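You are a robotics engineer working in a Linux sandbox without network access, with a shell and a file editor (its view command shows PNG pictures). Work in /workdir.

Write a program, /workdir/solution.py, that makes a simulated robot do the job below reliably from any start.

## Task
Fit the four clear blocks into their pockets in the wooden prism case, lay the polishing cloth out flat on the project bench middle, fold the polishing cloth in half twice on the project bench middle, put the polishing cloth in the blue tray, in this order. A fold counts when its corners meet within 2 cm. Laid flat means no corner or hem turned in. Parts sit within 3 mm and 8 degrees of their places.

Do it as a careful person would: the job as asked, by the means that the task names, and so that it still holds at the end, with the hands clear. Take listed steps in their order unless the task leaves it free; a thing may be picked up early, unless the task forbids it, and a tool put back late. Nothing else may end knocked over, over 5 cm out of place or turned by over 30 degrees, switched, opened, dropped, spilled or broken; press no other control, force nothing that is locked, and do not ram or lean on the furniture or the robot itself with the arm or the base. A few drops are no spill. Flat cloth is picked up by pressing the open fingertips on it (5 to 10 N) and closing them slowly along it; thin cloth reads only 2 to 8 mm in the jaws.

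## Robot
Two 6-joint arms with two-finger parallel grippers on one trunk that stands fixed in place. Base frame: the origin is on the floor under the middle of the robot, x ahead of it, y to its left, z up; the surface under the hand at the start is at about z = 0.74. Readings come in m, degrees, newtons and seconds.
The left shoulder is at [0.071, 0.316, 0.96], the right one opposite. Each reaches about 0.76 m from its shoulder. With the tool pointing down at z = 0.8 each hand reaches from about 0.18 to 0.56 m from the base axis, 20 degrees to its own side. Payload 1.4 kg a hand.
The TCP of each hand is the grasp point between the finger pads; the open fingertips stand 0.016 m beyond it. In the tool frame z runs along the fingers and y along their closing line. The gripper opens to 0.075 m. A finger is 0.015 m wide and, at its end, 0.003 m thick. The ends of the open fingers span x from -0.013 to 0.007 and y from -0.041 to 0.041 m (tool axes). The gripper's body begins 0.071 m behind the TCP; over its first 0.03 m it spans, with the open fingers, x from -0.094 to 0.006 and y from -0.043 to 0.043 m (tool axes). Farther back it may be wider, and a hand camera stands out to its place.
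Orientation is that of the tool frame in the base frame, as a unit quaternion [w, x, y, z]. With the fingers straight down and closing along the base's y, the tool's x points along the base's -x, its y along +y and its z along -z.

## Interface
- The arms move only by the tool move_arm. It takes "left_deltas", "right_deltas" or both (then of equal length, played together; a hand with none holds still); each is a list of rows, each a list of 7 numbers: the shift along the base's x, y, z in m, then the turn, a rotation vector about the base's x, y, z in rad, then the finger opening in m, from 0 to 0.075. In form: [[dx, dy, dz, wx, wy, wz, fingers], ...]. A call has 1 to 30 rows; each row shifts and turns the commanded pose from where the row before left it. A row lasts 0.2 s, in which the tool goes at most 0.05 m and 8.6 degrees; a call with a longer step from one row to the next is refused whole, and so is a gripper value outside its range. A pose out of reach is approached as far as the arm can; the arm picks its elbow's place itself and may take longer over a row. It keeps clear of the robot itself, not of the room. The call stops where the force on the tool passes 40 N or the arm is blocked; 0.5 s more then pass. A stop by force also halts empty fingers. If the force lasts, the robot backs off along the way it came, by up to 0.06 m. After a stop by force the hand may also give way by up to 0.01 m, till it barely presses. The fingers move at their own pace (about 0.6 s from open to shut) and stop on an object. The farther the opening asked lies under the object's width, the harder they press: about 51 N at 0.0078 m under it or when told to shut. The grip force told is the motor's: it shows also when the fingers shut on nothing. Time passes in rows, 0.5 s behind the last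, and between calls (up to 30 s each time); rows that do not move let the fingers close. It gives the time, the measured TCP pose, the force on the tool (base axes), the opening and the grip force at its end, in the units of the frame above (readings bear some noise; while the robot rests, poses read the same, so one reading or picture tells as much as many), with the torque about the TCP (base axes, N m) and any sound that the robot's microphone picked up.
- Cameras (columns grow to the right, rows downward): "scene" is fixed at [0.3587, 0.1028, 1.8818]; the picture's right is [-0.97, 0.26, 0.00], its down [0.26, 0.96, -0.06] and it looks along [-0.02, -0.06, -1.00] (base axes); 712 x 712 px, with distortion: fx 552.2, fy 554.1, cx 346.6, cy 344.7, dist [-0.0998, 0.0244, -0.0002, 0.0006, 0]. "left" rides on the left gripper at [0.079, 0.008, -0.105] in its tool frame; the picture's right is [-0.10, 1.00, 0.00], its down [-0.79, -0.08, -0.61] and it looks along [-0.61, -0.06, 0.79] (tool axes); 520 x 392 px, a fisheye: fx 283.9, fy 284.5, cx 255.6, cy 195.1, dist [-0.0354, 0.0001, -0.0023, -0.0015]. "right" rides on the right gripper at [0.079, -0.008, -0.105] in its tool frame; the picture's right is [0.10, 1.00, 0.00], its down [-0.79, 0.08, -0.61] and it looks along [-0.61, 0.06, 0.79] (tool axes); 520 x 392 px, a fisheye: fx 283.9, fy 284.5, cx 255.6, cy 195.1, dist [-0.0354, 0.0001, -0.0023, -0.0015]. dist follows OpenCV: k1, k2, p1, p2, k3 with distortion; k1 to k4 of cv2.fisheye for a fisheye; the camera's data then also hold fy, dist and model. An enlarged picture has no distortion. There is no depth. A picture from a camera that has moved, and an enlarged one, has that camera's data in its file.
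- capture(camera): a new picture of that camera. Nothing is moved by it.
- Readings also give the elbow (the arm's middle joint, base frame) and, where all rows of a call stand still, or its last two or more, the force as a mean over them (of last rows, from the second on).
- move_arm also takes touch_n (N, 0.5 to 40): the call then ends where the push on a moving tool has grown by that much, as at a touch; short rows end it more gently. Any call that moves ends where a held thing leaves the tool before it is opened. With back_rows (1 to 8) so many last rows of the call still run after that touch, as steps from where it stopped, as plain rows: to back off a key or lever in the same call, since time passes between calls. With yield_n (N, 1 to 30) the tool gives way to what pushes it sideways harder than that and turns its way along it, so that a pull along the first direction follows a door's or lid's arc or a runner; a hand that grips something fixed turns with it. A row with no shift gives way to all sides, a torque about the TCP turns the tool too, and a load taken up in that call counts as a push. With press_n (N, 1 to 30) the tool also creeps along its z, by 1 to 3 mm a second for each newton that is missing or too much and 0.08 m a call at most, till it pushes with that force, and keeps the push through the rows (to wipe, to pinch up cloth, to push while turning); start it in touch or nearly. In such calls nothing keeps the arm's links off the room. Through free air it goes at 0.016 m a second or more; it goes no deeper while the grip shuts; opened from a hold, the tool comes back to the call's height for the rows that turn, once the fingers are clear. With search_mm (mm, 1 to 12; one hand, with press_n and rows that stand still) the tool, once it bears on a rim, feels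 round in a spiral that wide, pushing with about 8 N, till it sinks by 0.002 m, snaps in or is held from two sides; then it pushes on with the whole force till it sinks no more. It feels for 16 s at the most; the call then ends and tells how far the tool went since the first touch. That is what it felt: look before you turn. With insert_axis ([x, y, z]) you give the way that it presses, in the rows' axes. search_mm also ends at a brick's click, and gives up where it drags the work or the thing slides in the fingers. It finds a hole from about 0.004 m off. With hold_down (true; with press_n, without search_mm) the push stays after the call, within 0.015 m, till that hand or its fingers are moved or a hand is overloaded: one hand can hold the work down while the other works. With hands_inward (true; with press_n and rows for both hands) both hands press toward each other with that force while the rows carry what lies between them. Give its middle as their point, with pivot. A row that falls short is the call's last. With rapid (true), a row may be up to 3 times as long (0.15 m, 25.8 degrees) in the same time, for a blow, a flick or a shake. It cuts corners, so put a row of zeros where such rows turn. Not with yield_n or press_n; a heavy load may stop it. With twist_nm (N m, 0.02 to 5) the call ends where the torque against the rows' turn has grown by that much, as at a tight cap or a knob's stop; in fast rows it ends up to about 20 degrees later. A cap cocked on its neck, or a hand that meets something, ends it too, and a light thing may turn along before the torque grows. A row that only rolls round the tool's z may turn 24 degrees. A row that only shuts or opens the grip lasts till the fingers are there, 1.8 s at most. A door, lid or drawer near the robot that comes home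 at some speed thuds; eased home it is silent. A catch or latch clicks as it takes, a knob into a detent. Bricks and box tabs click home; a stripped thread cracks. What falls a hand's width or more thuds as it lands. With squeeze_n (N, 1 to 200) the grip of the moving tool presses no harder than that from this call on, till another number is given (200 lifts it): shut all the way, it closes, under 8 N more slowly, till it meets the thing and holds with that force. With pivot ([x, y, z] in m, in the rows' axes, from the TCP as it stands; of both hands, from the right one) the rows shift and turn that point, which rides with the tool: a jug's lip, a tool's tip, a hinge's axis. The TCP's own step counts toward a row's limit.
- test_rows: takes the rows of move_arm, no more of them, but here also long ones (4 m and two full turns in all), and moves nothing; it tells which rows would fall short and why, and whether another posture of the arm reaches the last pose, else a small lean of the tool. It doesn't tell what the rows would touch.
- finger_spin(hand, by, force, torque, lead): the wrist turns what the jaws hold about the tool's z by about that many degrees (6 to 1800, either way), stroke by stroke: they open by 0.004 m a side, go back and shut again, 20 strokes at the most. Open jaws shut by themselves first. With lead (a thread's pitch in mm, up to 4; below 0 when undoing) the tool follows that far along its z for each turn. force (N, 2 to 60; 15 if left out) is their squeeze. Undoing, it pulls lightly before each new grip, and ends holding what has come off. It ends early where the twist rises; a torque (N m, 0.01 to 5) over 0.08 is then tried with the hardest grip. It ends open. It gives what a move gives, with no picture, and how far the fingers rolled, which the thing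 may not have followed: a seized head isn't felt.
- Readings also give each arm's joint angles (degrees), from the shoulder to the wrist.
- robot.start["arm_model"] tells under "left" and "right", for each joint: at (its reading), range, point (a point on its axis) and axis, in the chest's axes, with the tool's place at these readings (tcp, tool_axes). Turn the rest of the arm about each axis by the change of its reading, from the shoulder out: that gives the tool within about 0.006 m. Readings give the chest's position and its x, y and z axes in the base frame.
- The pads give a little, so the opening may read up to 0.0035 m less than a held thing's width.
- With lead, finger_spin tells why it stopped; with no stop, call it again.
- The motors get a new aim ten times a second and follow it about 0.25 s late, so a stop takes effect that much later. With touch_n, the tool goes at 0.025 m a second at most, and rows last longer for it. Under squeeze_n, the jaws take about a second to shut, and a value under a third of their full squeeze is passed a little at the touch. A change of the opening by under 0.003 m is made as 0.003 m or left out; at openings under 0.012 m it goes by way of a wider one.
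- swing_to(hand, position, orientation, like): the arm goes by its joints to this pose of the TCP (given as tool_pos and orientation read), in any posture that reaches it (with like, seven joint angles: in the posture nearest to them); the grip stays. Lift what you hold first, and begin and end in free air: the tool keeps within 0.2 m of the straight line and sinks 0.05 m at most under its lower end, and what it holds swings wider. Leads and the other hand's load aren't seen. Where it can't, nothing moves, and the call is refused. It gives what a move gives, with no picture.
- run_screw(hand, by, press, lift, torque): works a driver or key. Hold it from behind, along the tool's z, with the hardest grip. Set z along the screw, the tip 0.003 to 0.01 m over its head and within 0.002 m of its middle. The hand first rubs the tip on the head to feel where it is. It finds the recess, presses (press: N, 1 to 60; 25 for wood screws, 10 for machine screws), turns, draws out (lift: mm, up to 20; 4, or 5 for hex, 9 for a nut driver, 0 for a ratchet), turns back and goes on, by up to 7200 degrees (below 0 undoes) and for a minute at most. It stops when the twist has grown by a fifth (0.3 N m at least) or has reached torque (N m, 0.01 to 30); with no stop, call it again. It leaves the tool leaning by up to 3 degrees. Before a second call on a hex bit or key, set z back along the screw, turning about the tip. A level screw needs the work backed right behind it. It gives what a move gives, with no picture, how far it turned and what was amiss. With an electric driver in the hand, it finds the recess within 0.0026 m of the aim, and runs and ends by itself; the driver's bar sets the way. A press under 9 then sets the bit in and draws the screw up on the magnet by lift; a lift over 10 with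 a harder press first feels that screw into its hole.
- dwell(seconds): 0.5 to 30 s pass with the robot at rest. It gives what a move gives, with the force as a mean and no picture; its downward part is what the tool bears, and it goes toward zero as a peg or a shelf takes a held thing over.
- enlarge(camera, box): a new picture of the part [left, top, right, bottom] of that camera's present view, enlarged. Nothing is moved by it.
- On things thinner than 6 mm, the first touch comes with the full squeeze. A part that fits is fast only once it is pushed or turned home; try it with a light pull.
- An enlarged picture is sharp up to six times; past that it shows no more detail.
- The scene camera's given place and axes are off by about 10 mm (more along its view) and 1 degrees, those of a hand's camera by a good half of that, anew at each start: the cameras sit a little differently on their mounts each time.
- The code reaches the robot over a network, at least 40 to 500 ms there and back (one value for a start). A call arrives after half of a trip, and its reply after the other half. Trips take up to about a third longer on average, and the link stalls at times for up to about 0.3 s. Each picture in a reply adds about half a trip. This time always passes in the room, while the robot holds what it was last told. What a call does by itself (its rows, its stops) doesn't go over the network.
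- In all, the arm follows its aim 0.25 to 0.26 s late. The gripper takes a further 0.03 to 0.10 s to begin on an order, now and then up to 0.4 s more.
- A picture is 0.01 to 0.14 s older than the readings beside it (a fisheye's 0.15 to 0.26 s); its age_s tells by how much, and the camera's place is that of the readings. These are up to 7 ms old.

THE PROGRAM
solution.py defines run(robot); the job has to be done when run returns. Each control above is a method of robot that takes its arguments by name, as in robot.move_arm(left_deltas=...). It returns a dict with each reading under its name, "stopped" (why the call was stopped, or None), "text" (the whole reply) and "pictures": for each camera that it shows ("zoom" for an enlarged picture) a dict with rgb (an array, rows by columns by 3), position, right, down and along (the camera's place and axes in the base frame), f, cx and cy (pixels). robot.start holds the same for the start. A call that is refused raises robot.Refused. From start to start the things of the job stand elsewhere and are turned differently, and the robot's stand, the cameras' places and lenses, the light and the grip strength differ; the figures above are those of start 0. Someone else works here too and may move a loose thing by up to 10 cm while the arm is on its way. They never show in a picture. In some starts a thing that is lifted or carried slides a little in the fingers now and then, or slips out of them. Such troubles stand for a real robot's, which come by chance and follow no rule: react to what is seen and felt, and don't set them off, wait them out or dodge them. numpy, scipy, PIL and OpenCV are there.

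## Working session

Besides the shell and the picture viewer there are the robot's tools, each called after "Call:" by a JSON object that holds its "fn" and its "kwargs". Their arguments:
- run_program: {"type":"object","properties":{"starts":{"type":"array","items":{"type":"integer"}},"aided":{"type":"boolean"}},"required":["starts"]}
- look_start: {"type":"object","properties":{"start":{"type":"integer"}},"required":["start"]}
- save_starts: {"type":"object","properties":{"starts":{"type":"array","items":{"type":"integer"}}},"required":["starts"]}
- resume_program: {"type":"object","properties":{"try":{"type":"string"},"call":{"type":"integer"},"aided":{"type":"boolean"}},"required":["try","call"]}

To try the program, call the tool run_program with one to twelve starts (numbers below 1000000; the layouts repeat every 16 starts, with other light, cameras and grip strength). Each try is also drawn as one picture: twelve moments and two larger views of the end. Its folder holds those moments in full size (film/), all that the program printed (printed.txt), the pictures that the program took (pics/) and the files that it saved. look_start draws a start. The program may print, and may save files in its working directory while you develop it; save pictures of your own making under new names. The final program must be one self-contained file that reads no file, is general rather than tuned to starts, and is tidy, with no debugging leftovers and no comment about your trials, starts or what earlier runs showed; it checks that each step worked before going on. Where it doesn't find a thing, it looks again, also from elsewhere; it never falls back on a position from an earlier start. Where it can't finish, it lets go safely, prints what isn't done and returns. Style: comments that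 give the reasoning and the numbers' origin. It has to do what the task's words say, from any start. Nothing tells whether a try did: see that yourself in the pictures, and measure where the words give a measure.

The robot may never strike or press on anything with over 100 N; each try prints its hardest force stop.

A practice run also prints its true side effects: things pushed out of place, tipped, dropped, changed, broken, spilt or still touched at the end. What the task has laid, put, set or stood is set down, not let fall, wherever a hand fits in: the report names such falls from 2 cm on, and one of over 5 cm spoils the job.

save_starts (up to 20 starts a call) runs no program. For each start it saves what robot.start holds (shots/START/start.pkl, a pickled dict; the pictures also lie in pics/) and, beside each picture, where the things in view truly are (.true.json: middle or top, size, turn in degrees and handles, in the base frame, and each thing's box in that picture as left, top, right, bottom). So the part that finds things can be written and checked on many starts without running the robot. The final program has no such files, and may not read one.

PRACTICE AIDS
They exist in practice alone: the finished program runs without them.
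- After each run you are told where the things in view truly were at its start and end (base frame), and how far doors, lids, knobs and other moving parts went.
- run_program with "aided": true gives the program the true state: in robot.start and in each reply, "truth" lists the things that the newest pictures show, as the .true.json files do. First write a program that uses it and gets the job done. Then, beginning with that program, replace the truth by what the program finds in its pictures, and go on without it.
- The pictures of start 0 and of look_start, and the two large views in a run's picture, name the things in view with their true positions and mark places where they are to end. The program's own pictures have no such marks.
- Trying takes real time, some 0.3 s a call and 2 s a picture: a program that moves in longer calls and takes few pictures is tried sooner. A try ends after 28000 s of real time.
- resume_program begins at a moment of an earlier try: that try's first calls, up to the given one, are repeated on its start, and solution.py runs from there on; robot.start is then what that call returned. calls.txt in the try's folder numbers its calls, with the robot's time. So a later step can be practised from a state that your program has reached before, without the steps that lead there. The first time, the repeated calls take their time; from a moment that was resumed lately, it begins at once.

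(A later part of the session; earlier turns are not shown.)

```bash
cd /workdir; for s in 9 4 6 11; do echo "=== $s"; grep -E "==|blocks done|BLOCKS|ready|slant|lane|^end|Trace|Error|Trouble|beyond| feed| fold " runs/060_start$s/log.txt | cut -c1-260; done
```

```text
=== 9
ready 110 None 227.39584803581238
blocks done 328 None 767.365918636322
slant 0.004
lane [0.435 0.151] middle 0.2610000000000009 shift [-0.     -0.0744 -0.    ] ['tray', 'case', 'board', 'round', 'oblong', 'half-round', 'triangle', 'shirt', 'tub']
347 == r0 share 0.16 quad [120. 300.  74. 207.] flaw 24 open 0.17 top 0.815 mid [0.339 0.229] d01,23,12,03,02,13 [ 89. 202. 188.  77. 262.  76.] 
371 == r1 share 0.35 quad [254.  96. 208. 395.] flaw 34 open 0.35 top 0.782 mid [0.336 0.158] d01,23,12,03,02,13 [221. 226. 295. 244. 328.  76.] 
387 == r2 share 0.69 quad [234. 266. 329. 355.] flaw 30 open 0.69 top 0.766 mid [0.509 0.155] d01,23,12,03,02,13 [343. 238. 296. 219. 428. 320.] 
410 == r3 share 0.35 quad [316. 211. 279. 366.] flaw 74 open 0.36 top 0.796 mid [0.562 0.161] d01,23,12,03,02,13 [290. 183. 174. 227. 186. 357.] 
431 == r4 share 0.31 quad [138. 203. 384. 162.] flaw 41 open 0.32 top 0.787 mid [0.556 0.148] d01,23,12,03,02,13 [304. 221. 152. 180. 152. 345.] 
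448 == r5 share 0.95 quad [353. 335. 338. 339.] flaw 11 open 0.94 top 0.751 mid [0.416 0.162] d01,23,12,03,02,13 [337. 345. 337. 343. 477. 487.] 
454 == r6 share 0.97 quad [336. 341. 351. 347.] flaw 10 open 0.96 top 0.752 mid [0.435 0.172] d01,23,12,03,02,13 [336. 349. 352. 342. 492. 484.] 
460 == r7 share 0.96 quad [335. 336. 351. 349.] flaw 11 open 0.95 top 0.754 mid [0.433 0.172] d01,23,12,03,02,13 [336. 351. 352. 334. 492. 479.] 
476 == r8 share 0.97 quad [352. 346. 342. 332.] flaw 7 open 0.95 top 0.753 mid [0.423 0.16 ] d01,23,12,03,02,13 [347. 353. 336. 349. 496. 484.] 
482 == r9 share 0.96 quad [348. 346. 344. 332.] flaw 22 open 0.95 top 0.755 mid [0.424 0.16 ] d01,23,12,03,02,13 [347. 353. 331. 349. 496. 480.] 
488 == r10 share 0.99 quad [352. 345. 345. 350.] flaw 6 open 0.99 top 0.749 mid [0.417 0.165] d01,23,12,03,02,13 [350. 354. 354. 349. 498. 497.] 
494 == centred share 0.99 quad [341. 348. 347. 353.] flaw 6 open 0.97 top 0.749 mid [0.418 0.226] d01,23,12,03,02,13 [348. 354. 354. 348. 497. 496.] 
 fold 66.3 Lay(middle=array([0.42  , 0.2278, 0.74  ]), heading=1.5707963267948966, way=1, roll=0.5235987755982988, run=0.24) [(92, 25), (92, 0)]
509 == fold1 share 0.51 quad [354. 173. 351. 176.] flaw 4 open 0.51 top 0.75 mid [0.53  0.231] d01,23,12,03,02,13 [356. 354.   3.   1. 355. 355.] C [[0, -178, 3], [-2, 178, -3], [0, 177, -1], [1, -177, 3]] 
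517 == turned share 0.50 quad [175. 341. 175. 355.] flaw 3 open 0.5 top 0.75 mid [0.462 0.068] d01,23,12,03,02,13 [346. 345.   3.   2. 345. 347.] C [[-171, -26, 2], [172, 25, -3], [170, 23, -1], [-172, -24, 2]] 
 fold 5.0 Lay(middle=array([0.41  , 0.1578, 0.74  ]), heading=1.5707963267948966, way=1, roll=0.5585053606381855, run=0.22) [(99, 40), (99, -20)]
533 == fold2 share 0.26 quad [170. 175. 186. 179.] flaw 4 open 0.26 top 0.759 mid [0.53  0.075] d01,23,12,03,02,13 [ 7. 22.  8. 15. 14. 20.] C [[2, -3, -4], [5, 3, -2], [3, 8, 4], [-12, -7, 0]] 
 feed left 0.0 [-89.   0.]
539 == fed share 0.26 quad [173. 176. 184. 179.] flaw 5 open 0.26 top 0.758 mid [0.534 0.077] d01,23,12,03,02,13 [ 7. 22.  6. 14. 12. 19.] C [[2, -3, -3], [5, 3, -1], [4, 7, 4], [-11, -8, -1]] 
 feed left 0.0 [-89.   0.]
545 == fed share 0.26 quad [174. 175. 184. 179.] flaw 5 open 0.26 top 0.758 mid [0.546 0.079] d01,23,12,03,02,13 [ 7. 22.  6. 15. 12. 19.] C [[2, -3, -2], [4, 3, 0], [4, 7, 4], [-12, -8, -1]] 
  beyond 342
554 == shoved share 0.26 quad [178. 175. 171. 186.] flaw 5 open 0.26 top 0.758 mid [0.387 0.236] d01,23,12,03,02,13 [ 8. 24.  7. 15. 15. 21.] C [[3, 3, -3], [-4, 5, 0], [-10, 3, 4], [10, -10, -1]] 
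  beyond 308
567 == tray share 0.26 quad [177. 175. 170. 184.] flaw 4 open 0.26 top 0.76 mid [ 0.395 -0.11 ] d01,23,12,03,02,13 [ 7. 15.  6.  3. 13. 10.] C [[4, -2, -2], [-2, 3, 0], [-6, 4, 4], [5, -5, -2]] 
  beyond -35
end 581 2847.2447888851166
=== 4
ready 120 None 236.57360363006592
blocks done 283 None 617.5725128650665
slant 0
lane [0.44  0.116] middle 0.17100000000000082 shift [-0.    -0.091 -0.   ] ['tray', 'case', 'board', 'triangle', 'oblong', 'round', 'half-round', 'shirt', 'tub']
302 == r0 share 0.16 quad [120. 298.  73. 205.] flaw 18 open 0.17 top 0.815 mid [0.44  0.129] d01,23,12,03,02,13 [ 89. 202. 188.  77. 262.  76.] 
323 == r1 share 0.37 quad [ 34. 334. 238. 381.] flaw 29 open 0.37 top 0.773 mid [0.334 0.147] d01,23,12,03,02,13 [196. 193. 327. 166. 349. 162.] 
339 == r2 share 0.91 quad [344. 296. 351. 345.] flaw 11 open 0.88 top 0.764 mid [0.467 0.088] d01,23,12,03,02,13 [343. 265. 346. 337. 435. 475.] 
354 == r3 share 0.97 quad [334. 348. 338. 355.] flaw 9 open 0.93 top 0.756 mid [0.442 0.096] d01,23,12,03,02,13 [338. 336. 344. 351. 490. 478.] 
360 == r4 share 0.97 quad [336. 348. 340. 351.] flaw 9 open 0.94 top 0.755 mid [0.441 0.096] d01,23,12,03,02,13 [340. 336. 344. 348. 490. 477.] 
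366 == r5 share 0.97 quad [334. 349. 343. 350.] flaw 9 open 0.93 top 0.755 mid [0.442 0.095] d01,23,12,03,02,13 [343. 331. 344. 348. 491. 475.] 
381 == r6 share 1.01 quad [350. 349. 352. 350.] flaw 6 open 0.97 top 0.748 mid [0.457 0.108] d01,23,12,03,02,13 [349. 346. 353. 349. 501. 487.] 
387 == centred share 1.01 quad [348. 353. 348. 357.] flaw 5 open 0.98 top 0.748 mid [0.458 0.125] d01,23,12,03,02,13 [348. 348. 351. 350. 499. 488.] 
 fold 0.5 Lay(middle=array([0.42 , 0.133, 0.74 ]), heading=1.5707963267948966, way=1, roll=0.5235987755982988, run=0.24) [(88, 25), (268, 0)]
402 == fold1 share 0.52 quad [177. 360. 173. 359.] flaw 4 open 0.5 top 0.753 mid [0.521 0.124] d01,23,12,03,02,13 [  9.   5. 352. 354. 358. 348.] C [[0, 180, -2], [0, 174, 5], [1, -178, 0], [-2, -174, -2]] 
409 == turned share 0.52 quad [178. 358. 175. 358.] flaw 4 open 0.51 top 0.753 mid [ 0.448 -0.003] d01,23,12,03,02,13 [  9.   6. 350. 352. 356. 346.] C [[176, 27, -2], [170, 26, 5], [-176, -29, 0], [-172, -25, -2]] 
 fold 6.5 Lay(middle=array([0.41, 0.09, 0.74]), heading=1.7453292519943295, way=1, roll=0.5585053606381855, run=0.22) [(99, 30), (279, 35)]
424 == fold2 share 0.27 quad [173. 190. 197. 177.] flaw 14 open 0.27 top 0.762 mid [0.528 0.03 ] d01,23,12,03,02,13 [22. 12. 17.  9. 10. 28.] C [[7, 1, -1], [-9, -13, 5], [-3, 1, -2], [5, 10, -2]] 
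 feed left 0.0 [-77.   5.]
430 == fed share 0.28 quad [176. 190. 195. 177.] flaw 14 open 0.27 top 0.764 mid [0.532 0.033] d01,23,12,03,02,13 [20. 12. 15.  8. 10. 26.] C [[6, 2, -1], [-7, -12, 5], [-4, 1, -2], [4, 10, -2]] 
 feed left 0.0 [-75.   5.]
436 == fed share 0.28 quad [176. 191. 196. 176.] flaw 14 open 0.27 top 0.764 mid [0.541 0.039] d01,23,12,03,02,13 [20. 13. 14.  9. 11. 26.] C [[7, 2, -1], [-6, -13, 4], [-4, 0, -2], [4, 10, -2]] 
  beyond 340
444 == shoved share 0.28 quad [176. 191. 195. 178.] flaw 13 open 0.27 top 0.761 mid [0.594 0.104] d01,23,12,03,02,13 [18. 12. 13.  8. 11. 24.] C [[3, 5, 0], [4, -13, 3], [-4, -3, -1], [-4, 9, -1]] 
  beyond 315
456 == tray share 0.27 quad [177. 180. 195. 177.] flaw 13 open 0.27 top 0.763 mid [ 0.535 -0.197] d01,23,12,03,02,13 [21.  3. 23.  5.  3. 24.] C [[1, 4, 0], [5, -16, 3], [-1, 6, -2], [-4, 6, -1]] 
  beyond -30
end 470 2005.0058603286743
=== 6
ready 109 None 208.47988390922546
blocks done 521 None 1181.756624698639
slant 0
lane [0.435 0.16 ] middle 0.2550000000000009 shift [-0.     -0.1212 -0.    ] ['tray', 'case', 'board', 'round', 'oblong', 'half-round', 'triangle', 'shirt', 'tub']
538 == r0 share 0.16 quad [120. 295.  70. 205.] flaw 19 open 0.17 top 0.815 mid [0.34  0.229] d01,23,12,03,02,13 [ 89. 202. 188.  76. 262.  75.] 
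561 == r1 share 0.33 quad [183. 144. 236. 437.] flaw 46 open 0.34 top 0.773 mid [0.298 0.2  ] d01,23,12,03,02,13 [171. 167. 313. 171. 338. 189.] 
576 == r2 share 0.90 quad [313. 337. 337. 339.] flaw 18 open 0.88 top 0.757 mid [0.461 0.149] d01,23,12,03,02,13 [323. 264. 330. 325. 413. 464.] 
591 == r3 share 0.95 quad [327. 341. 349. 352.] flaw 15 open 0.94 top 0.763 mid [0.404 0.167] d01,23,12,03,02,13 [343. 291. 333. 343. 442. 482.] 
606 == r4 share 0.88 quad [316. 340. 319. 344.] flaw 37 open 0.87 top 0.771 mid [0.388 0.168] d01,23,12,03,02,13 [312. 273. 326. 342. 417. 468.] 
621 == r5 share 0.93 quad [334. 344. 330. 338.] flaw 18 open 0.91 top 0.762 mid [0.399 0.168] d01,23,12,03,02,13 [326. 296. 331. 349. 443. 477.] 
636 == r6 share 0.96 quad [351. 335. 336. 351.] flaw 18 open 0.95 top 0.757 mid [0.456 0.161] d01,23,12,03,02,13 [346. 300. 318. 345. 437. 485.] 
650 == r7 share 0.94 quad [347. 339. 333. 339.] flaw 21 open 0.93 top 0.76 mid [0.414 0.172] d01,23,12,03,02,13 [322. 332. 306. 349. 447. 477.] 
656 == r8 share 0.96 quad [346. 341. 339. 344.] flaw 11 open 0.94 top 0.753 mid [0.444 0.139] d01,23,12,03,02,13 [339. 343. 324. 338. 474. 477.] 
662 == centred share 0.98 quad [354. 341. 344. 344.] flaw 10 open 0.96 top 0.752 mid [0.42  0.212] d01,23,12,03,02,13 [344. 348. 347. 345. 494. 485.] 
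 fold 61.9 Lay(middle=array([0.42  , 0.2138, 0.74  ]), heading=1.5707963267948966, way=1, roll=0.5235987755982988, run=0.24) [(91, 35), (91, 0)]
678 == fold1 share 0.51 quad [354. 175. 358. 174.] flaw 4 open 0.51 top 0.751 mid [0.522 0.215] d01,23,12,03,02,13 [  9.   7. 354. 352. 359. 347.] C [[-5, 179, -2], [-6, 174, 6], [5, -180, -2], [5, -173, -2]] 
686 == turned share 0.51 quad [176. 350. 175. 350.] flaw 4 open 0.5 top 0.751 mid [0.449 0.057] d01,23,12,03,02,13 [ 10.   6. 347. 346. 352. 341.] C [[174, 28, -2], [168, 28, 6], [-174, -28, -2], [-168, -27, -2]] 
 fold 10.0 Lay(middle=array([0.41  , 0.1438, 0.74  ]), heading=1.5707963267948966, way=1, roll=0.5585053606381855, run=0.22) [(98, 30), (98, -20)]
703 == fold2 share 0.27 quad [181. 200. 181. 167.] flaw 22 open 0.26 top 0.755 mid [0.518 0.066] d01,23,12,03,02,13 [20.  6. 23. 11.  9. 28.] C [[4, -3, -2], [-13, -11, 5], [1, 6, -2], [7, 8, -2]] 
 feed left 0.0 [-88.   0.]
709 == fed share 0.27 quad [168. 183. 199. 180.] flaw 21 open 0.27 top 0.755 mid [0.523 0.066] d01,23,12,03,02,13 [18.  6. 21. 11. 10. 26.] C [[4, -3, -2], [-11, -10, 5], [0, 6, -2], [6, 8, -2]] 
 feed left 0.0 [-87.   0.]
715 == fed share 0.27 quad [170. 182. 198. 179.] flaw 21 open 0.27 top 0.755 mid [0.533 0.068] d01,23,12,03,02,13 [18.  6. 20. 11. 11. 24.] C [[5, -4, -3], [-8, -10, 8], [-1, 5, -3], [5, 7, -3]] 
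  beyond 327
724 == shoved share 0.26 quad [171. 179. 193. 179.] flaw 16 open 0.26 top 0.767 mid [0.504 0.142] d01,23,12,03,02,13 [24.  7. 16. 11. 10. 17.] C [[9, -5, -3], [-10, 3, 9], [-1, -2, -3], [2, 4, -3]] 
  beyond 308
732 == shoved share 0.27 quad [172. 179. 192. 181.] flaw 16 open 0.27 top 0.766 mid [0.473 0.164] d01,23,12,03,02,13 [24.  6. 16. 12. 11. 16.] C [[10, -3, -3], [-10, 2, 9], [-1, -3, -3], [0, 4, -3]] 
  beyond 290
744 == tray share 0.27 quad [169. 181. 198. 175.] flaw 9 open 0.26 top 0.766 mid [ 0.403 -0.115] d01,23,12,03,02,13 [19.  2. 17. 15. 13. 19.] C [[9, -1, -3], [-4, -10, 7], [-2, 5, -1], [-3, 7, -1]] 
  beyond -28
end 758 3171.251355409622
=== 11
ready 122 None 233.9020962715149
blocks done 297 None 626.90016913414
slant 0.004
lane [0.452 0.073] middle 0.10800000000000076 shift [-0.     -0.0926 -0.    ] ['tray', 'case', 'board', 'round', 'oblong', 'half-round', 'triangle', 'shirt', 'tub']
315 == r0 share 0.17 quad [129. 303.  71. 200.] flaw 22 open 0.17 top 0.815 mid [0.44  0.079] d01,23,12,03,02,13 [ 89. 202. 188.  77. 262.  76.] 
335 == r1 share 0.47 quad [255. 352. 250. 242.] flaw 48 open 0.46 top 0.775 mid [0.337 0.107] d01,23,12,03,02,13 [209. 287. 318. 156. 415. 231.] 
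352 == r2 share 0.95 quad [335. 339. 347. 342.] flaw 7 open 0.93 top 0.75 mid [0.469 0.067] d01,23,12,03,02,13 [346. 343. 351. 338. 498. 477.] 
358 == r3 share 0.95 quad [334. 337. 348. 342.] flaw 8 open 0.93 top 0.75 mid [0.469 0.067] d01,23,12,03,02,13 [346. 341. 351. 340. 498. 477.] 
366 == r4 share 0.99 quad [350. 347. 341. 348.] flaw 7 open 0.97 top 0.751 mid [0.453 0.05 ] d01,23,12,03,02,13 [346. 355. 350. 352. 498. 494.] 
372 == centred share 0.98 quad [343. 351. 338. 352.] flaw 7 open 0.97 top 0.75 mid [0.452 0.071] d01,23,12,03,02,13 [349. 353. 349. 350. 499. 492.] 
 fold 0.0 Lay(middle=array([0.42  , 0.0705, 0.74  ]), heading=1.5707963267948966, way=1, roll=0.5235987755982988, run=0.24) [(90, 10), (270, 0)]
387 == fold1 share 0.51 quad [177. 361. 173. 350.] flaw 4 open 0.5 top 0.751 mid [0.511 0.072] d01,23,12,03,02,13 [  9.   6. 354. 354. 360. 348.] C [[-1, 180, -2], [0, 174, 4], [1, -180, -1], [2, -174, -2]] 
393 == turned share 0.51 quad [175. 359. 173. 356.] flaw 2 open 0.51 top 0.75 mid [ 0.452 -0.04 ] d01,23,12,03,02,13 [  9.   6. 352. 352. 358. 346.] C [[178, 25, -2], [172, 22, 4], [-178, -24, 0], [-172, -24, -2]] 
 fold 2.8 Lay(middle=array([0.41  , 0.0505, 0.74  ]), heading=1.7453292519943295, way=1, roll=0.5585053606381855, run=0.22) [(97, 25), (277, 35)]
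403 == turned share 0.47 quad [168. 329. 174. 341.] flaw 8 open 0.47 top 0.761 mid [ 0.475 -0.043] d01,23,12,03,02,13 [  9.   6. 321. 322. 327. 315.] C [[160, 35, -2], [154, 33, 4], [-160, -34, -1], [-154, -35, -2]] 
 fold 3.0 Lay(middle=array([0.41  , 0.0505, 0.74  ]), heading=1.7453292519943295, way=1, roll=0.5585053606381855, run=0.22) [(102, 25), (282, 40)]
418 == fold2 share 0.27 quad [170. 189. 189. 182.] flaw 16 open 0.27 top 0.761 mid [ 0.516 -0.01 ] d01,23,12,03,02,13 [28.  7. 17. 21. 14. 13.] C [[13, 8, -2], [-5, -12, 5], [0, 4, -2], [-6, 0, -1]] 
 feed left 0.0 [-78.  10.]
424 == fed share 0.27 quad [172. 190. 188. 183.] flaw 16 open 0.27 top 0.761 mid [ 0.518 -0.008] d01,23,12,03,02,13 [26.  7. 16. 21. 14. 13.] C [[12, 8, -3], [-3, -10, 6], [-1, 2, -3], [-7, -1, -2]] 
 feed left 0.0 [-77.  10.]
432 == fed share 0.27 quad [172. 192. 189. 182.] flaw 16 open 0.27 top 0.762 mid [ 0.53  -0.004] d01,23,12,03,02,13 [26.  7. 16. 21. 14. 14.] C [[11, 10, -3], [-2, -10, 7], [-1, 3, -3], [-7, -1, -2]] 
  beyond 348
441 == shoved share 0.27 quad [174. 191. 185. 179.] flaw 14 open 0.27 top 0.763 mid [0.504 0.107] d01,23,12,03,02,13 [25.  7. 14. 21. 14. 11.] C [[-4, 14, -2], [8, -6, 6], [-2, 0, -2], [-1, -7, -1]] 
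  beyond 315
451 == tray share 0.26 quad [169. 179. 200. 167.] flaw 20 open 0.26 top 0.772 mid [0.516 0.103] d01,23,12,03,02,13 [36.  7. 36.  8.  2. 29.] C [[-3, 10, -2], [11, -22, 5], [-5, 9, -2], [-4, 2, -2]] 
  beyond 311
463 == tray share 0.27 quad [164. 177. 200. 188.] flaw 16 open 0.27 top 0.781 mid [ 0.482 -0.236] d01,23,12,03,02,13 [49. 17. 61.  6. 12. 47.] C [[-5, 9, -1], [21, -33, 2], [-7, 21, -2], [-8, 4, -1]] 
  beyond -17
end 477 2159.895430803299
```

```bash
cd /workdir; for s in 0 13; do echo "=== $s"; grep -E "==|blocks done|BLOCKS|ready|slant|lane|^end|Trace|Error|Trouble|beyond| feed| fold " runs/060_start$s/log.txt | cut -c1-260; done; cat src/i_blockjob.py
```

```text
=== 0
ready 116 None 229.8460876941681
BLOCKS FAILED these blocks aren't in their pockets: oblong, half-round
blocks done 520 None 1306.4554164409637
slant 0
lane [0.461 0.064] middle 0.11400000000000077 shift [-0.     -0.0911 -0.    ] ['tray', 'case', 'board', 'round', 'triangle', 'oblong', 'half-round', 'shirt', 'tub']
539 == r0 share 0.16 quad [121. 298.  71. 205.] flaw 19 open 0.17 top 0.815 mid [0.44  0.079] d01,23,12,03,02,13 [ 89. 202. 188.  77. 262.  76.] 
560 == r1 share 0.49 quad [ 71. 321. 318. 386.] flaw 26 open 0.48 top 0.768 mid [0.368 0.085] d01,23,12,03,02,13 [280. 205. 315. 233. 380. 127.] 
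579 == r2 share 0.98 quad [345. 350. 345. 347.] flaw 11 open 0.94 top 0.753 mid [0.466 0.042] d01,23,12,03,02,13 [337. 341. 343. 339. 484. 478.] 
585 == centred share 0.98 quad [346. 350. 343. 351.] flaw 17 open 0.95 top 0.753 mid [0.467 0.069] d01,23,12,03,02,13 [336. 338. 342. 342. 482. 478.] 
 fold 0.0 Lay(middle=array([0.42  , 0.0746, 0.74  ]), heading=1.5707963267948966, way=1, roll=0.5235987755982988, run=0.24) [(88, 10), (268, 0)]
599 == fold1 share 0.52 quad [361. 175. 363. 178.] flaw 17 open 0.5 top 0.756 mid [0.495 0.071] d01,23,12,03,02,13 [344. 349.  26.  12. 361. 332.] C [[-2, 179, 0], [11, -165, 4], [-7, -182, -4], [-3, 167, -1]] 
605 == turned share 0.51 quad [174. 361. 175. 358.] flaw 15 open 0.5 top 0.756 mid [ 0.448 -0.03 ] d01,23,12,03,02,13 [343. 348.  22.  11. 359. 332.] C [[177, 19, -2], [-163, -26, 6], [-180, -13, -2], [166, 19, 0]] 
 fold 1.2 Lay(middle=array([0.41  , 0.0546, 0.74  ]), heading=1.7453292519943295, way=1, roll=0.5585053606381855, run=0.22) [(96, 30), (276, 35)]
628 == fold2 share 0.29 quad [179. 214. 193. 181.] flaw 41 open 0.28 top 0.769 mid [0.505 0.024] d01,23,12,03,02,13 [17. 66. 35. 71. 30. 87.] C [[3, -18, 0], [-8, -32, 0], [-20, 2, 0], [26, 48, 1]] 
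 feed left 0.1 [-70.  15.]
634 == fed share 0.29 quad [178. 210. 193. 184.] flaw 38 open 0.29 top 0.769 mid [0.503 0.024] d01,23,12,03,02,13 [19. 68. 38. 67. 32. 86.] C [[3, -16, 0], [-7, -32, 0], [-24, 2, 0], [27, 47, 1]] 
 feed right 0.0 [-71. -10.]
641 == fed share 0.29 quad [177. 200. 194. 189.] flaw 33 open 0.29 top 0.769 mid [0.508 0.028] d01,23,12,03,02,13 [16. 69. 38. 70. 32. 86.] C [[3, -17, 0], [-3, -32, 0], [-24, 0, 0], [25, 49, 1]] 
  beyond 388
649 == shoved share 0.28 quad [174. 196. 195. 191.] flaw 29 open 0.29 top 0.764 mid [0.558 0.069] d01,23,12,03,02,13 [24. 70. 38. 64. 32. 87.] C [[13, -4, 0], [24, -25, 0], [-14, -21, 0], [-22, 49, 2]] 
  beyond 323
659 == tray share 0.28 quad [171. 186. 199. 191.] flaw 29 open 0.28 top 0.763 mid [0.558 0.068] d01,23,12,03,02,13 [22. 71. 38. 67. 34. 88.] C [[15, -5, 0], [23, -25, 0], [-14, -21, 0], [-24, 49, 2]] 
  beyond 322
669 == tray share 0.28 quad [173. 193. 197. 187.] flaw 34 open 0.28 top 0.762 mid [0.559 0.07 ] d01,23,12,03,02,13 [18. 71. 39. 69. 33. 87.] C [[15, -7, 0], [24, -23, 0], [-15, -21, 0], [-25, 49, 1]] 
  beyond 323
679 == tray share 0.27 quad [169. 194. 197. 187.] flaw 35 open 0.28 top 0.765 mid [0.559 0.068] d01,23,12,03,02,13 [15. 71. 39. 72. 32. 87.] C [[15, -10, 0], [24, -22, 0], [-15, -20, 0], [-24, 50, 1]] 
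  beyond 323
689 == tray share 0.28 quad [170. 214. 194. 183.] flaw 53 open 0.28 top 0.767 mid [0.559 0.066] d01,23,12,03,02,13 [13. 70. 38. 74. 29. 87.] C [[14, -12, 0], [24, -21, -1], [-14, -18, -1], [-25, 51, 0]] 
  beyond 321
699 == tray share 0.28 quad [170. 206. 193. 186.] flaw 51 open 0.27 top 0.768 mid [0.558 0.062] d01,23,12,03,02,13 [13. 66. 38. 74. 27. 87.] C [[13, -13, 0], [23, -22, -1], [-13, -14, -1], [-23, 50, 0]] 
  beyond 316
709 == tray share 0.28 quad [170. 211. 193. 184.] flaw 53 open 0.28 top 0.768 mid [0.558 0.062] d01,23,12,03,02,13 [12. 67. 37. 75. 28. 87.] C [[14, -13, 0], [23, -22, -1], [-13, -16, -1], [-24, 50, 0]] 
Traceback (most recent call last):
<run_path>.Trouble: the cloth won't go into the tray
end 709 2910.045971632004
=== 13
ready 103 None 205.7967026233673
blocks done 359 None 826.6555018424988
slant 0.004
lane [0.435 0.137] middle 0.20700000000000085 shift [-0.     -0.1352 -0.    ] ['tray', 'case', 'board', 'round', 'triangle', 'oblong', 'half-round', 'shirt', 'tub']
378 == r0 share 0.16 quad [112. 297.  78. 204.] flaw 18 open 0.17 top 0.817 mid [0.388 0.18 ] d01,23,12,03,02,13 [ 89. 197. 184.  76. 257.  76.] 
400 == r1 share 0.52 quad [219. 342. 334. 254.] flaw 43 open 0.52 top 0.767 mid [0.336 0.158] d01,23,12,03,02,13 [279. 225. 313. 166. 363. 162.] 
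417 == r2 share 0.85 quad [353. 279. 329. 348.] flaw 20 open 0.84 top 0.767 mid [0.448 0.145] d01,23,12,03,02,13 [223. 314. 345. 310. 356. 473.] 
433 == r3 share 0.81 quad [330. 264. 354. 319.] flaw 24 open 0.8 top 0.77 mid [0.426 0.186] d01,23,12,03,02,13 [236. 276. 331. 345. 429. 418.] 
450 == r4 share 0.73 quad [294. 257. 339. 303.] flaw 28 open 0.72 top 0.779 mid [0.412 0.138] d01,23,12,03,02,13 [231. 283. 304. 332. 401. 414.] 
469 == r5 share 0.74 quad [293. 257. 351. 319.] flaw 25 open 0.73 top 0.773 mid [0.407 0.153] d01,23,12,03,02,13 [230. 276. 298. 339. 417. 394.] 
487 == r6 share 0.89 quad [318. 338. 314. 353.] flaw 16 open 0.88 top 0.764 mid [0.45  0.148] d01,23,12,03,02,13 [267. 285. 317. 353. 450. 416.] 
503 == r7 share 0.85 quad [304. 346. 349. 299.] flaw 44 open 0.84 top 0.771 mid [0.389 0.121] d01,23,12,03,02,13 [289. 284. 304. 291. 357. 463.] 
518 == r8 share 0.95 quad [350. 341. 329. 348.] flaw 28 open 0.93 top 0.755 mid [0.454 0.153] d01,23,12,03,02,13 [308. 348. 351. 283. 417. 488.] 
533 == r9 share 0.92 quad [321. 339. 344. 337.] flaw 33 open 0.9 top 0.764 mid [0.397 0.132] d01,23,12,03,02,13 [306. 352. 314. 304. 422. 477.] 
547 == r10 share 0.85 quad [281. 342. 323. 352.] flaw 33 open 0.83 top 0.767 mid [0.388 0.113] d01,23,12,03,02,13 [304. 344. 283. 279. 393. 461.] 
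563 == r11 share 0.97 quad [350. 348. 331. 347.] flaw 12 open 0.95 top 0.754 mid [0.459 0.151] d01,23,12,03,02,13 [339. 348. 353. 302. 463. 485.] 
569 == r12 share 0.96 quad [351. 348. 330. 346.] flaw 12 open 0.95 top 0.754 mid [0.46  0.151] d01,23,12,03,02,13 [339. 349. 353. 300. 463. 484.] 
Traceback (most recent call last):
<run_path>.Trouble: the cloth won't lie flat
end 572 2761.8149275779724


# ---------------------------------------------------------------------------
# Fitting the blocks into the case
# ---------------------------------------------------------------------------

def at_rest(name, T, views):
    """A block that lies within 6 degrees of flat on a face lies flat, on the bench or on the board."""
    normals = np.r_[at_height(BLOCKS[name].normals, 0), [EZ, -EZ]] @ T[:3, :3].T
    lowest = normals[normals[:, 2].argmin()]
    if lowest[2] > -math.cos(6 * DEG):
        return T
    T = pose(turn(np.cross(lowest, -EZ)) @ T[:3, :3], T[:3, 3])
    foot = lowest_of(name, T)
    level = min(BENCH_Z + vec(0, BOARD_HEIGHT), key=lambda z: abs(z - foot - 0.001))
    return fit_shape(BLOCKS[name], raised(T, level - foot), views, (0.002, 0.001, 0.0008), LEVEL)[0]


# The headings, in each block's frame, in which it has a corner or a round side to go first.
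LEADS = {"triangle": vec(90, 210, 330) * DEG, "half-round": vec(90, 60, 120, 225, 315) * DEG,
         "oblong": vec(45, 135, 225, 315) * DEG, "round": np.arange(0, 360, 45) * DEG}
DEPTH = CASE.FOAM - CASE.FLOOR


class BlockJob:
    """The case and the blocks stand on the left, where only the left arm reaches."""

    def __init__(self, place):
        self.place, self.rig, self.room, self.hand = place, place.rig, place.room, place.rig.left
        self.random = np.random.default_rng(0)
        self.loose = {}
        self.case_home = place.pose_of(CASE)[:3, 3]

    # What lies where

    def pocket(self, name):
        """The pose of a block that is seated."""
        return self.place.pose_of(CASE) @ pose(None, (*CASE.POCKETS[name], CASE.FLOOR + BLOCK_HEIGHT / 2))

    def note(self, name, T):
        """Notes where a loose block lies; T is None if that isn't known."""
        CASE.filled.discard(name)
        self.loose.pop(name, None)
        self.room.things.pop(name, None)
        if T is not None:
            self.loose[name], self.room.things[name] = T, (BLOCKS[name], T)

    def note_seated(self, *names):
        """Notes these blocks as seated, and all seated ones as lying where the case is now."""
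        CASE.filled.update(names)
        for name in CASE.filled:
            self.loose.pop(name, None)
            self.room.things[name] = BLOCKS[name], self.pocket(name)

    def spots(self, plan):
        """Where loose blocks seem to lie: small patches that are greener than the bench, and not dark."""
        red, green, _ = plan.logs.transpose(2, 0, 1)
        x, y = plan.xy.transpose(2, 0, 1)
        mask = ((green - red > 0.055) & (green > -0.6) & plan.seen & ~plan.taken
                & (x > self.room.front + 0.002) & (x < self.room.front + 0.53) & (y < self.room.left - 0.015))
        for name in CASE.filled:
            mask &= ~plan.covered(apply(self.pocket(name), at_height(widened(OUTLINES[name], 0.005), 0)))
        spots = []
        for blob in blobs_in(ndimage.binary_opening(mask, iterations=3), 0.00035, plan.step):
            points = plan.xy[blob].astype(np.float32)
            count = int(len(points) * plan.step ** 2 / 0.0029) + 1       # blocks that touch show as one patch
            if count <= 3:
                spots += list(cv2.kmeans(points, count, None, (cv2.TERM_CRITERIA_MAX_ITER, 20, 0), 3, cv2.KMEANS_PP_CENTERS)[2])
        spots = [(np.linalg.norm(spot - self.hand.shoulder[:2]), vec(*spot, plan.z)) for spot in spots]
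        return [spot for reach, spot in sorted(spots, key=lambda item: item[0]) if reach < 0.72]

    def close_views(self, spot, radius, distance):
        """Enlarged views of a spot from two sides."""
        poses = (viewpoints_round(self.room, self.hand, spot, (distance,))
                 or viewpoints_round(self.room, self.hand, spot, (distance + 0.08, distance + 0.16)))
        views = []
        for T in spread_out(self.hand, poses, 2) if poses else []:
            self.place.travel(self.hand, T, OPEN)
            views.append(self.rig.look(self.hand, ball(spot, radius)))
        return views

    def take_stock(self):
        """Finds the loose blocks. Those that still lie where they were need no second look."""
        spots = self.spots(self.place.survey())
        self.note_seated()
        for name, T in list(self.loose.items()):
            others = [spot for spot in spots if np.linalg.norm((spot - T[:3, 3])[:2]) > 0.015]
            if len(others) == len(spots):
                self.note(name, None)
            spots = others
        missing = [name for name in BLOCKS if name not in self.loose and name not in CASE.filled]
        spots = spots[:len(missing) + 1] if missing else []
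        log('stock', missing, spots)
        from_above = [self.rig.look(None, ball(spot, 0.09)) for spot in spots]
        seen = []
        for spot, view in zip(spots, from_above):
            views = [view] + self.close_views(spot, 0.05, 0.24)
            levels = (CASE.FLOOR, CASE.FOAM) if self.room.within("case", spot) > 0 else (0, BOARD_HEIGHT)
            seen.append((views, identify(missing, spot, levels, views, self.random)))
            log(' spot', spot, {n: round(float(s), 2) for n, (s, _) in seen[-1][1].items()})
        shares = np.array([[found[name][0] for name in missing] for _, found in seen]).reshape(len(seen), len(missing))
        for i, j in zip(*linear_sum_assignment(shares, maximize=True)):
            name, (views, found) = missing[j], seen[i]
            T = found[name][1]
            if shares[i, j] > 0.42:
                self.note(name, T if self.room.within("case", T[:3, 3]) > 0 else at_rest(name, T, views))

    def inspect(self, names):
        """Looks from two sides whether these blocks are seated: their tops must be where they belong
        against the case in the same pictures. Gives the names of those that aren't."""
        views = self.close_views(self.place.pose_of(CASE)[:3, 3] + 0.02 * EZ, 0.125, 0.26)
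        self.note_seated(*names)
        for i, view in enumerate(views):
            T, share = sight(view, CASE, self.place.pose_of(CASE), 0.11)
            log('  inspect case', round(share, 2), gap(self.place.pose_of(CASE), T) * S6)
            if i == 0 and share > 0.5:
                self.place.enter(CASE, T)
            view.T = self.place.pose_of(CASE) @ inverse(T) @ view.T
        amiss = []
        for name in names:
            seated = self.pocket(name)
            T, share = fit_shape(BLOCK_TOPS[name], seated, views, (0.004, 0.002, 0.0012, 0.0008), vec(0.001, 0.001, 0.003, 0.05, 0.05, 0.05))
            log('  inspect', name, round(share, 2), gap(seated, T) * S6)
            if share < 0.55 or abs(T[2, 3] - seated[2, 3]) > 0.003 or T[2, 2] < math.cos(7 * DEG):
                amiss.append(name)
                self.note(name, None)
        self.note_seated()
        return amiss

    def refit(self, name, T, view, spreads, strays, axes=np.eye(3)):
        """A block's pose near T in one view, and the share of its edges that were found. The fit keeps
        to `spreads`; where that fails, the block is first sought in the directions `strays`."""
        fit = fit_shape(BLOCKS[name], T, [view], (0.004, 0.003, 0.002, 0.0012, 0.0008), spreads, axes)
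        if fit[1] > 0.65:
            return fit
        stages = stages_for([view], T[:3, 3])
        rough = best_pose(name, T[None, :3, :3], T[None, :3, 3], [view], stages, self.random, strays, axes)[0]
        return max(fit, fit_shape(BLOCKS[name], rough, [view], (0.002, 0.0012, 0.0008), spreads, axes), key=lambda fit: fit[1])

    # Taking and carrying

    def highest_over(self, T):
        """The pose up to 6 cm above T from which the hand can travel, as far as it is in reach."""
        poses = [raised(T, dz) for dz in np.arange(0, 0.061, 0.01)]
        return ([T] + list(itertools.takewhile(self.hand.reaches, poses)))[-1]

    def let_go(self, opening):
        rig, hand = self.rig, self.hand
        rig.set_grip(hand, opening, rows=2)
        clear = shifted(hand.aim, way_out(hand.aim) * 0.04)
        rig.move(hand, clear, self.highest_over(clear), speed=0.1)

    def holds(self, grasp):
        """The pads give, so the opening may read 3.5 mm short of the block."""
        return -0.005 < self.hand.opening - grasp.width < 0.002

    def pick(self, name, move):
        """Takes a block; gives its pose in the tool's frame, or None."""
        rig, hand, block = self.rig, self.hand, self.loose[name]
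        self.note(name, None)
        grasp = block @ move.grasp.tool
        hover = shifted(grasp, way_out(grasp) * 0.04)
        self.place.travel(hand, self.highest_over(hover), move.opening)
        rig.move(hand, hover)
        view = rig.look(hand, ball(block[:3, 3], 0.045))
        seen, share = self.refit(name, block, view, vec(0.003, 0.003, 2e-4, 0.01, 0.01, 0.1), vec(1, 1, 0, 0, 0, 1))
        log(rig.robot.n, 'hover', name, round(share, 2), gap(block, seen) * S6)
        if share < 0.4 or np.linalg.norm(gap(block, seen)[:3]) > 0.008:
            return None         # someone has moved it
        grasp = seen @ move.grasp.tool
        rig.home_in(hand, shifted(grasp, way_out(grasp) * 0.018), grasp)
        log(rig.robot.n, 'down', gap(grasp, hand.at) * S6)
        if np.linalg.norm(gap(grasp, hand.at)[:3]) > 0.006:
            return None
        # The jaws centre the block and turn it square to them; the rest of the error stays.
        miss, y = gap(move.grasp.tool, inverse(seen) @ hand.at), move.grasp.tool[:3, 1]
        held = inverse(nudged(move.grasp.tool, np.r_[miss[:3] - y * (miss[:3] @ y), y * (miss[3:] @ y)]))
        rig.set_grip(hand, move.grasp.width - 0.009, rows=3)
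        log(rig.robot.n, 'gripped', hand.opening, move.grasp.width)
        return held if self.holds(move.grasp) else None

    def carry(self, name, held, goal):
        """Takes a held block up, across and down to its pose `goal`, as low as the things on the way allow."""
        hand, start = self.hand, self.hand.aim
        end = goal @ inverse(held)
        points = np.r_[apply(held, BLOCKS[name].corners), finger_points(hand.opening)]

        def lifted(T, height):
            return raised(T, max(0, height - apply(T, points)[:, 2].min()))

        for height in BENCH_Z + CARRY_HEIGHT + vec(0, 0.012, 0.025, 0.045):
            across = [lifted(T, height) for T in sweep(hand, lifted(start, height), lifted(end, height), 0.13)]
            if all(self.room.clearance(apply(T, points)) > 0.006 and self.room.body_clearance(hand, T) > 0.005 for T in across):
                break
        way = line(start, lifted(start, height), 0.08) + across
        if way[-1][2, 3] > end[2, 3] + 0.001:
            way += line(way[-1], end, 0.08)
        return self.rig.play({hand: eased(start, way)}) is None

    def lay_down(self, name, held, goal):
        """Sets a held block down a little above its goal, so that it isn't pressed into the bench."""
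        return self.carry(name, held, raised(goal, 0.002))

    def set_aside(self, name, held):
        """Lays a held block down on a free spot, the way up that it has in the hand."""
        block = self.hand.aim @ held
        for _, spot in Planner(self.room, self.hand, name).free_spots(block[:3, 3]):
            swing = heading(spot - self.hand.shoulder) - heading(block[:3, 3] - self.hand.shoulder)
            goal = pose(turn(EZ * swing) @ block[:3, :3], spot)
            goal = raised(goal, spot[2] - lowest_of(name, goal))
            if self.hand.reaches(goal @ inverse(held)):
                self.lay_down(name, held, goal)
                return

    # Seating

    def look_at_case(self, name, held):
        """From over the pocket: notes where the case is now, and gives the block's pose in the hand."""
        rig, hand, case = self.rig, self.hand, self.place.pose_of(CASE)
        view = rig.look(hand, ball((hand.at @ held)[:3, 3], 0.05))
        # One view tells depth poorly, so the block is taken to have slid down rather than away.
        seen, share = self.refit(name, hand.at @ held, view, vec(3e-4, 3e-4, 6e-4, 0.04, 0.04, 0.04), vec(0.6, 0.6, 1, 1, 1, 1))
        log(rig.robot.n, 'in hand', round(share, 2), gap(hand.at @ held, seen) * S6)
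        rig.robot.note('fit', name=name, T=seen, what='held')
        if share > 0.45:
            held = inverse(hand.at) @ seen
        view = rig.look(hand)
        outline = np.round(view.project(apply(hand.at @ held, BLOCKS[name].corners * 1.1))).astype(np.int32)
        cv2.fillConvexPoly(view.blind, cv2.convexHull(outline), 1)
        T, share = fit_shape(CASE, case, [view], (0.008, 0.005, 0.003, 0.002, 0.0012), vec(0.02, 0.02, 0.002, 0.005, 0.005, 0.2))
        log(rig.robot.n, 'case', round(share, 2), gap(case, T) * S6)
        if share < 0.5:
            return held, False
        self.place.enter(CASE, T)
        self.note_seated()
        return held, True

    def slide_in(self, name, held, goal, lead):
        """The pockets leave 1 mm of play and the arm is good to 2. So the block comes down tilted and
        4 mm short, with its corner toward `lead` dipping into the pocket, and slides on until the walls
        have guided it home; the light case gives way a little. Says whether the block sank."""
        rig, hand = self.rig, self.hand

        def tool(forward_by, height, tilt=5 * DEG):
            T = pose(turn(np.cross(EZ, lead) * tilt) @ goal[:3, :3], goal[:3, 3])
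            T = raised(T, BENCH_Z + CASE.FOAM + height - lowest_of(name, T))
            return shifted(T, lead * (forward_by + math.sin(tilt) * BLOCK_HEIGHT / 2)) @ inverse(held)

        miss = rig.home_in(hand, tool(-0.004, 0.012), tool(-0.004, 0.002))
        log(rig.robot.n, 'low', gap(tool(-0.004, 0.002), hand.at) * S6)
        steps = [tool(-0.004, -0.007), tool(0.007, -0.01), tool(0.003, -DEPTH - 0.004, 0)]
        rig.move(hand, *(shifted(T, -miss) for T in steps), speed=0.02)
        home = goal @ inverse(held)
        log(rig.robot.n, 'in', gap(home, hand.at) * S6, hand.force, lead)
        if hand.at[2, 3] - home[2, 3] > 0.002:      # it may only be canted: rock it under a light push
            rock = [nudged(raised(hand.aim, -0.006), np.r_[0.004 * along(a), 0.035 * along(a + math.pi / 2) + 0.04 * math.sin(a) * EZ])
                    for a in np.arange(0, 720, 60) * DEG]
            rig.play({hand: rock + [hand.aim] * 2})
            log(rig.robot.n, 'rocked', gap(home, hand.at) * S6, hand.force)
        return hand.at[2, 3] - home[2, 3] < 0.003

    def seat(self, name, move, held):
        """Puts a held block into its pocket; says whether it sank."""
        rig, hand = self.rig, self.hand
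        way_round, tried = inverse(self.pocket(name)) @ move.goal, []
        for _ in range(4):
            over = raised(self.pocket(name) @ way_round, CARRY_HEIGHT - CASE.FLOOR)
            if not self.carry(name, held, over) or not self.holds(move.grasp):
                return False
            held, found = self.look_at_case(name, held)
            goal = self.pocket(name) @ way_round
            drift = self.place.pose_of(CASE)[:3, 3] - self.case_home
            leads = []
            for angle in LEADS[name]:
                lead = goal[:3, :3] @ along(angle)
                tilted = pose(turn(np.cross(EZ, lead) * 5 * DEG) @ goal[:3, :3], goal[:3, 3] + 0.012 * EZ) @ inverse(held)
                slack = spare(hand.joints(tilted))
                if found and slack > 0 and hand.reaches(goal @ inverse(held), margin=0):
                    leads.append((max(0, 1 - slack / (8 * DEG)) + max(0, 1 - self.room.body_clearance(hand, tilted) / 0.01)
                                  + 30 * lead @ drift + tried.count(angle) + 0.4 * (name == "half-round") * (angle != 90 * DEG), angle))
            if not leads:
                break
            tried.append(min(leads)[1])
            if self.slide_in(name, held, goal, goal[:3, :3] @ along(tried[-1])):
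                return self.holds(move.grasp)
        if self.holds(move.grasp):
            self.set_aside(name, held)
        return False

    def draw_case_nearer(self):
        """Where a pocket is at the edge of the arm's reach, draws the case 3 cm toward the shoulder:
        with the shut fingers in an empty pocket, or by a block that is seated."""
        rig, hand, case = self.rig, self.hand, self.place.pose_of(CASE)
        pull = -0.03 * along(heading(case[:3, 3] - hand.shoulder))
        handles = []
        for name in BLOCKS:
            pocket = self.pocket(name)
            # Pulled off its middle, the case also turns.
            turning = 40 * abs(cross2(unit(pull), pocket[:3, 3] - case[:3, 3])) - 20 * unit(pull) @ (pocket[:3, 3] - case[:3, 3])
            if name in CASE.filled:
                planner = Planner(self.room, hand, name)
                handles += [(cost + turning, pocket @ grasp.tool, opening, grasp.width - 0.009, 0.002)
                            for cost, grasp, opening in planner.picks(pocket, [g for g in grasps_for(name) if g.seats])[:1]]
            else:
                for lean in vec(10, 20, 30) * DEG:
                    R = tool_axes(heading(-pull), lean)
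                    T = pose(R, pocket[:3, 3] - 0.009 * EZ - R @ vec(0.0025, 0, TIP))
                    handles.append((pose_cost(self.room, hand, T, 0, ("case",)) + turning, T, 0, 0, 0.012))
        cost, T, opening, grip, slack = min(handles, key=lambda handle: handle[0])
        log('draw case', cost, T[:3, 3])
        if cost < math.inf:
            self.place.travel(hand, self.highest_over(raised(T, 0.04)), opening)
            rig.home_in(hand, raised(T, 0.02), T)
            rig.set_grip(hand, grip, rows=2)
            rig.move(hand, shifted(hand.aim, pull + unit(pull) * slack), speed=0.03)
            rig.move(hand, shifted(hand.aim, -unit(pull) * 0.004))
            self.let_go(opening)
        self.place.survey()
        self.note_seated()

    def hardest_pocket(self):
        """The cost of seating a block in the least handy of the empty pockets."""
        return max(min([cost for cost, _ in Planner(self.room, self.hand, name).seating_grasps(self.pocket(name))], default=math.inf)
                   for name in BLOCKS if name not in CASE.filled)

    def work(self):
        """Goes on until all four blocks are seen to be seated."""
        drawn = 0
        for _ in range(16):
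            if len(CASE.filled) == len(BLOCKS) and not self.inspect(list(BLOCKS)):
                return
            if len(self.loose) + len(CASE.filled) < len(BLOCKS):
                self.take_stock()
            sunk = [name for name, T in self.loose.items() if np.linalg.norm(gap(self.pocket(name), T)[:3]) < 0.004]
            if sunk:
                lying = {name: self.loose[name] for name in sunk}
                for name in self.inspect(sunk):
                    self.note(name, lying[name])
                if len(CASE.filled) == len(BLOCKS):
                    continue
            hardest = self.hardest_pocket()
            log('hardest', hardest)
            if hardest > (1e9 if drawn else 4.2) and drawn < 3:
                drawn += 1
                self.draw_case_nearer()
                continue
            options = [(moves[0], name) for name, T in self.loose.items()
                       for moves in [Planner(self.room, self.hand, name).moves(T, self.pocket(name))] if moves]
            log('options', [(name, round(float(m.cost), 1), m.seats) for m, name in options])
            if not options:
                self.loose.clear()      # look at them anew
                continue
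            # A block that lies on the case is in the others' way.
            move, name = min(options, key=lambda option: option[0].cost - 9 * (self.room.within("case", self.loose[option[1]][:3, 3]) > 0))
            held = self.pick(name, move)
            if held is not None and not move.seats:
                self.lay_down(name, held, move.goal)
            elif held is not None and self.seat(name, move, held):
                self.note_seated(name)
            self.let_go(move.opening if held is None else move.grasp.width + 0.007)
        raise Trouble("these blocks aren't in their pockets: " + ", ".join(BLOCKS.keys() - CASE.filled))
```

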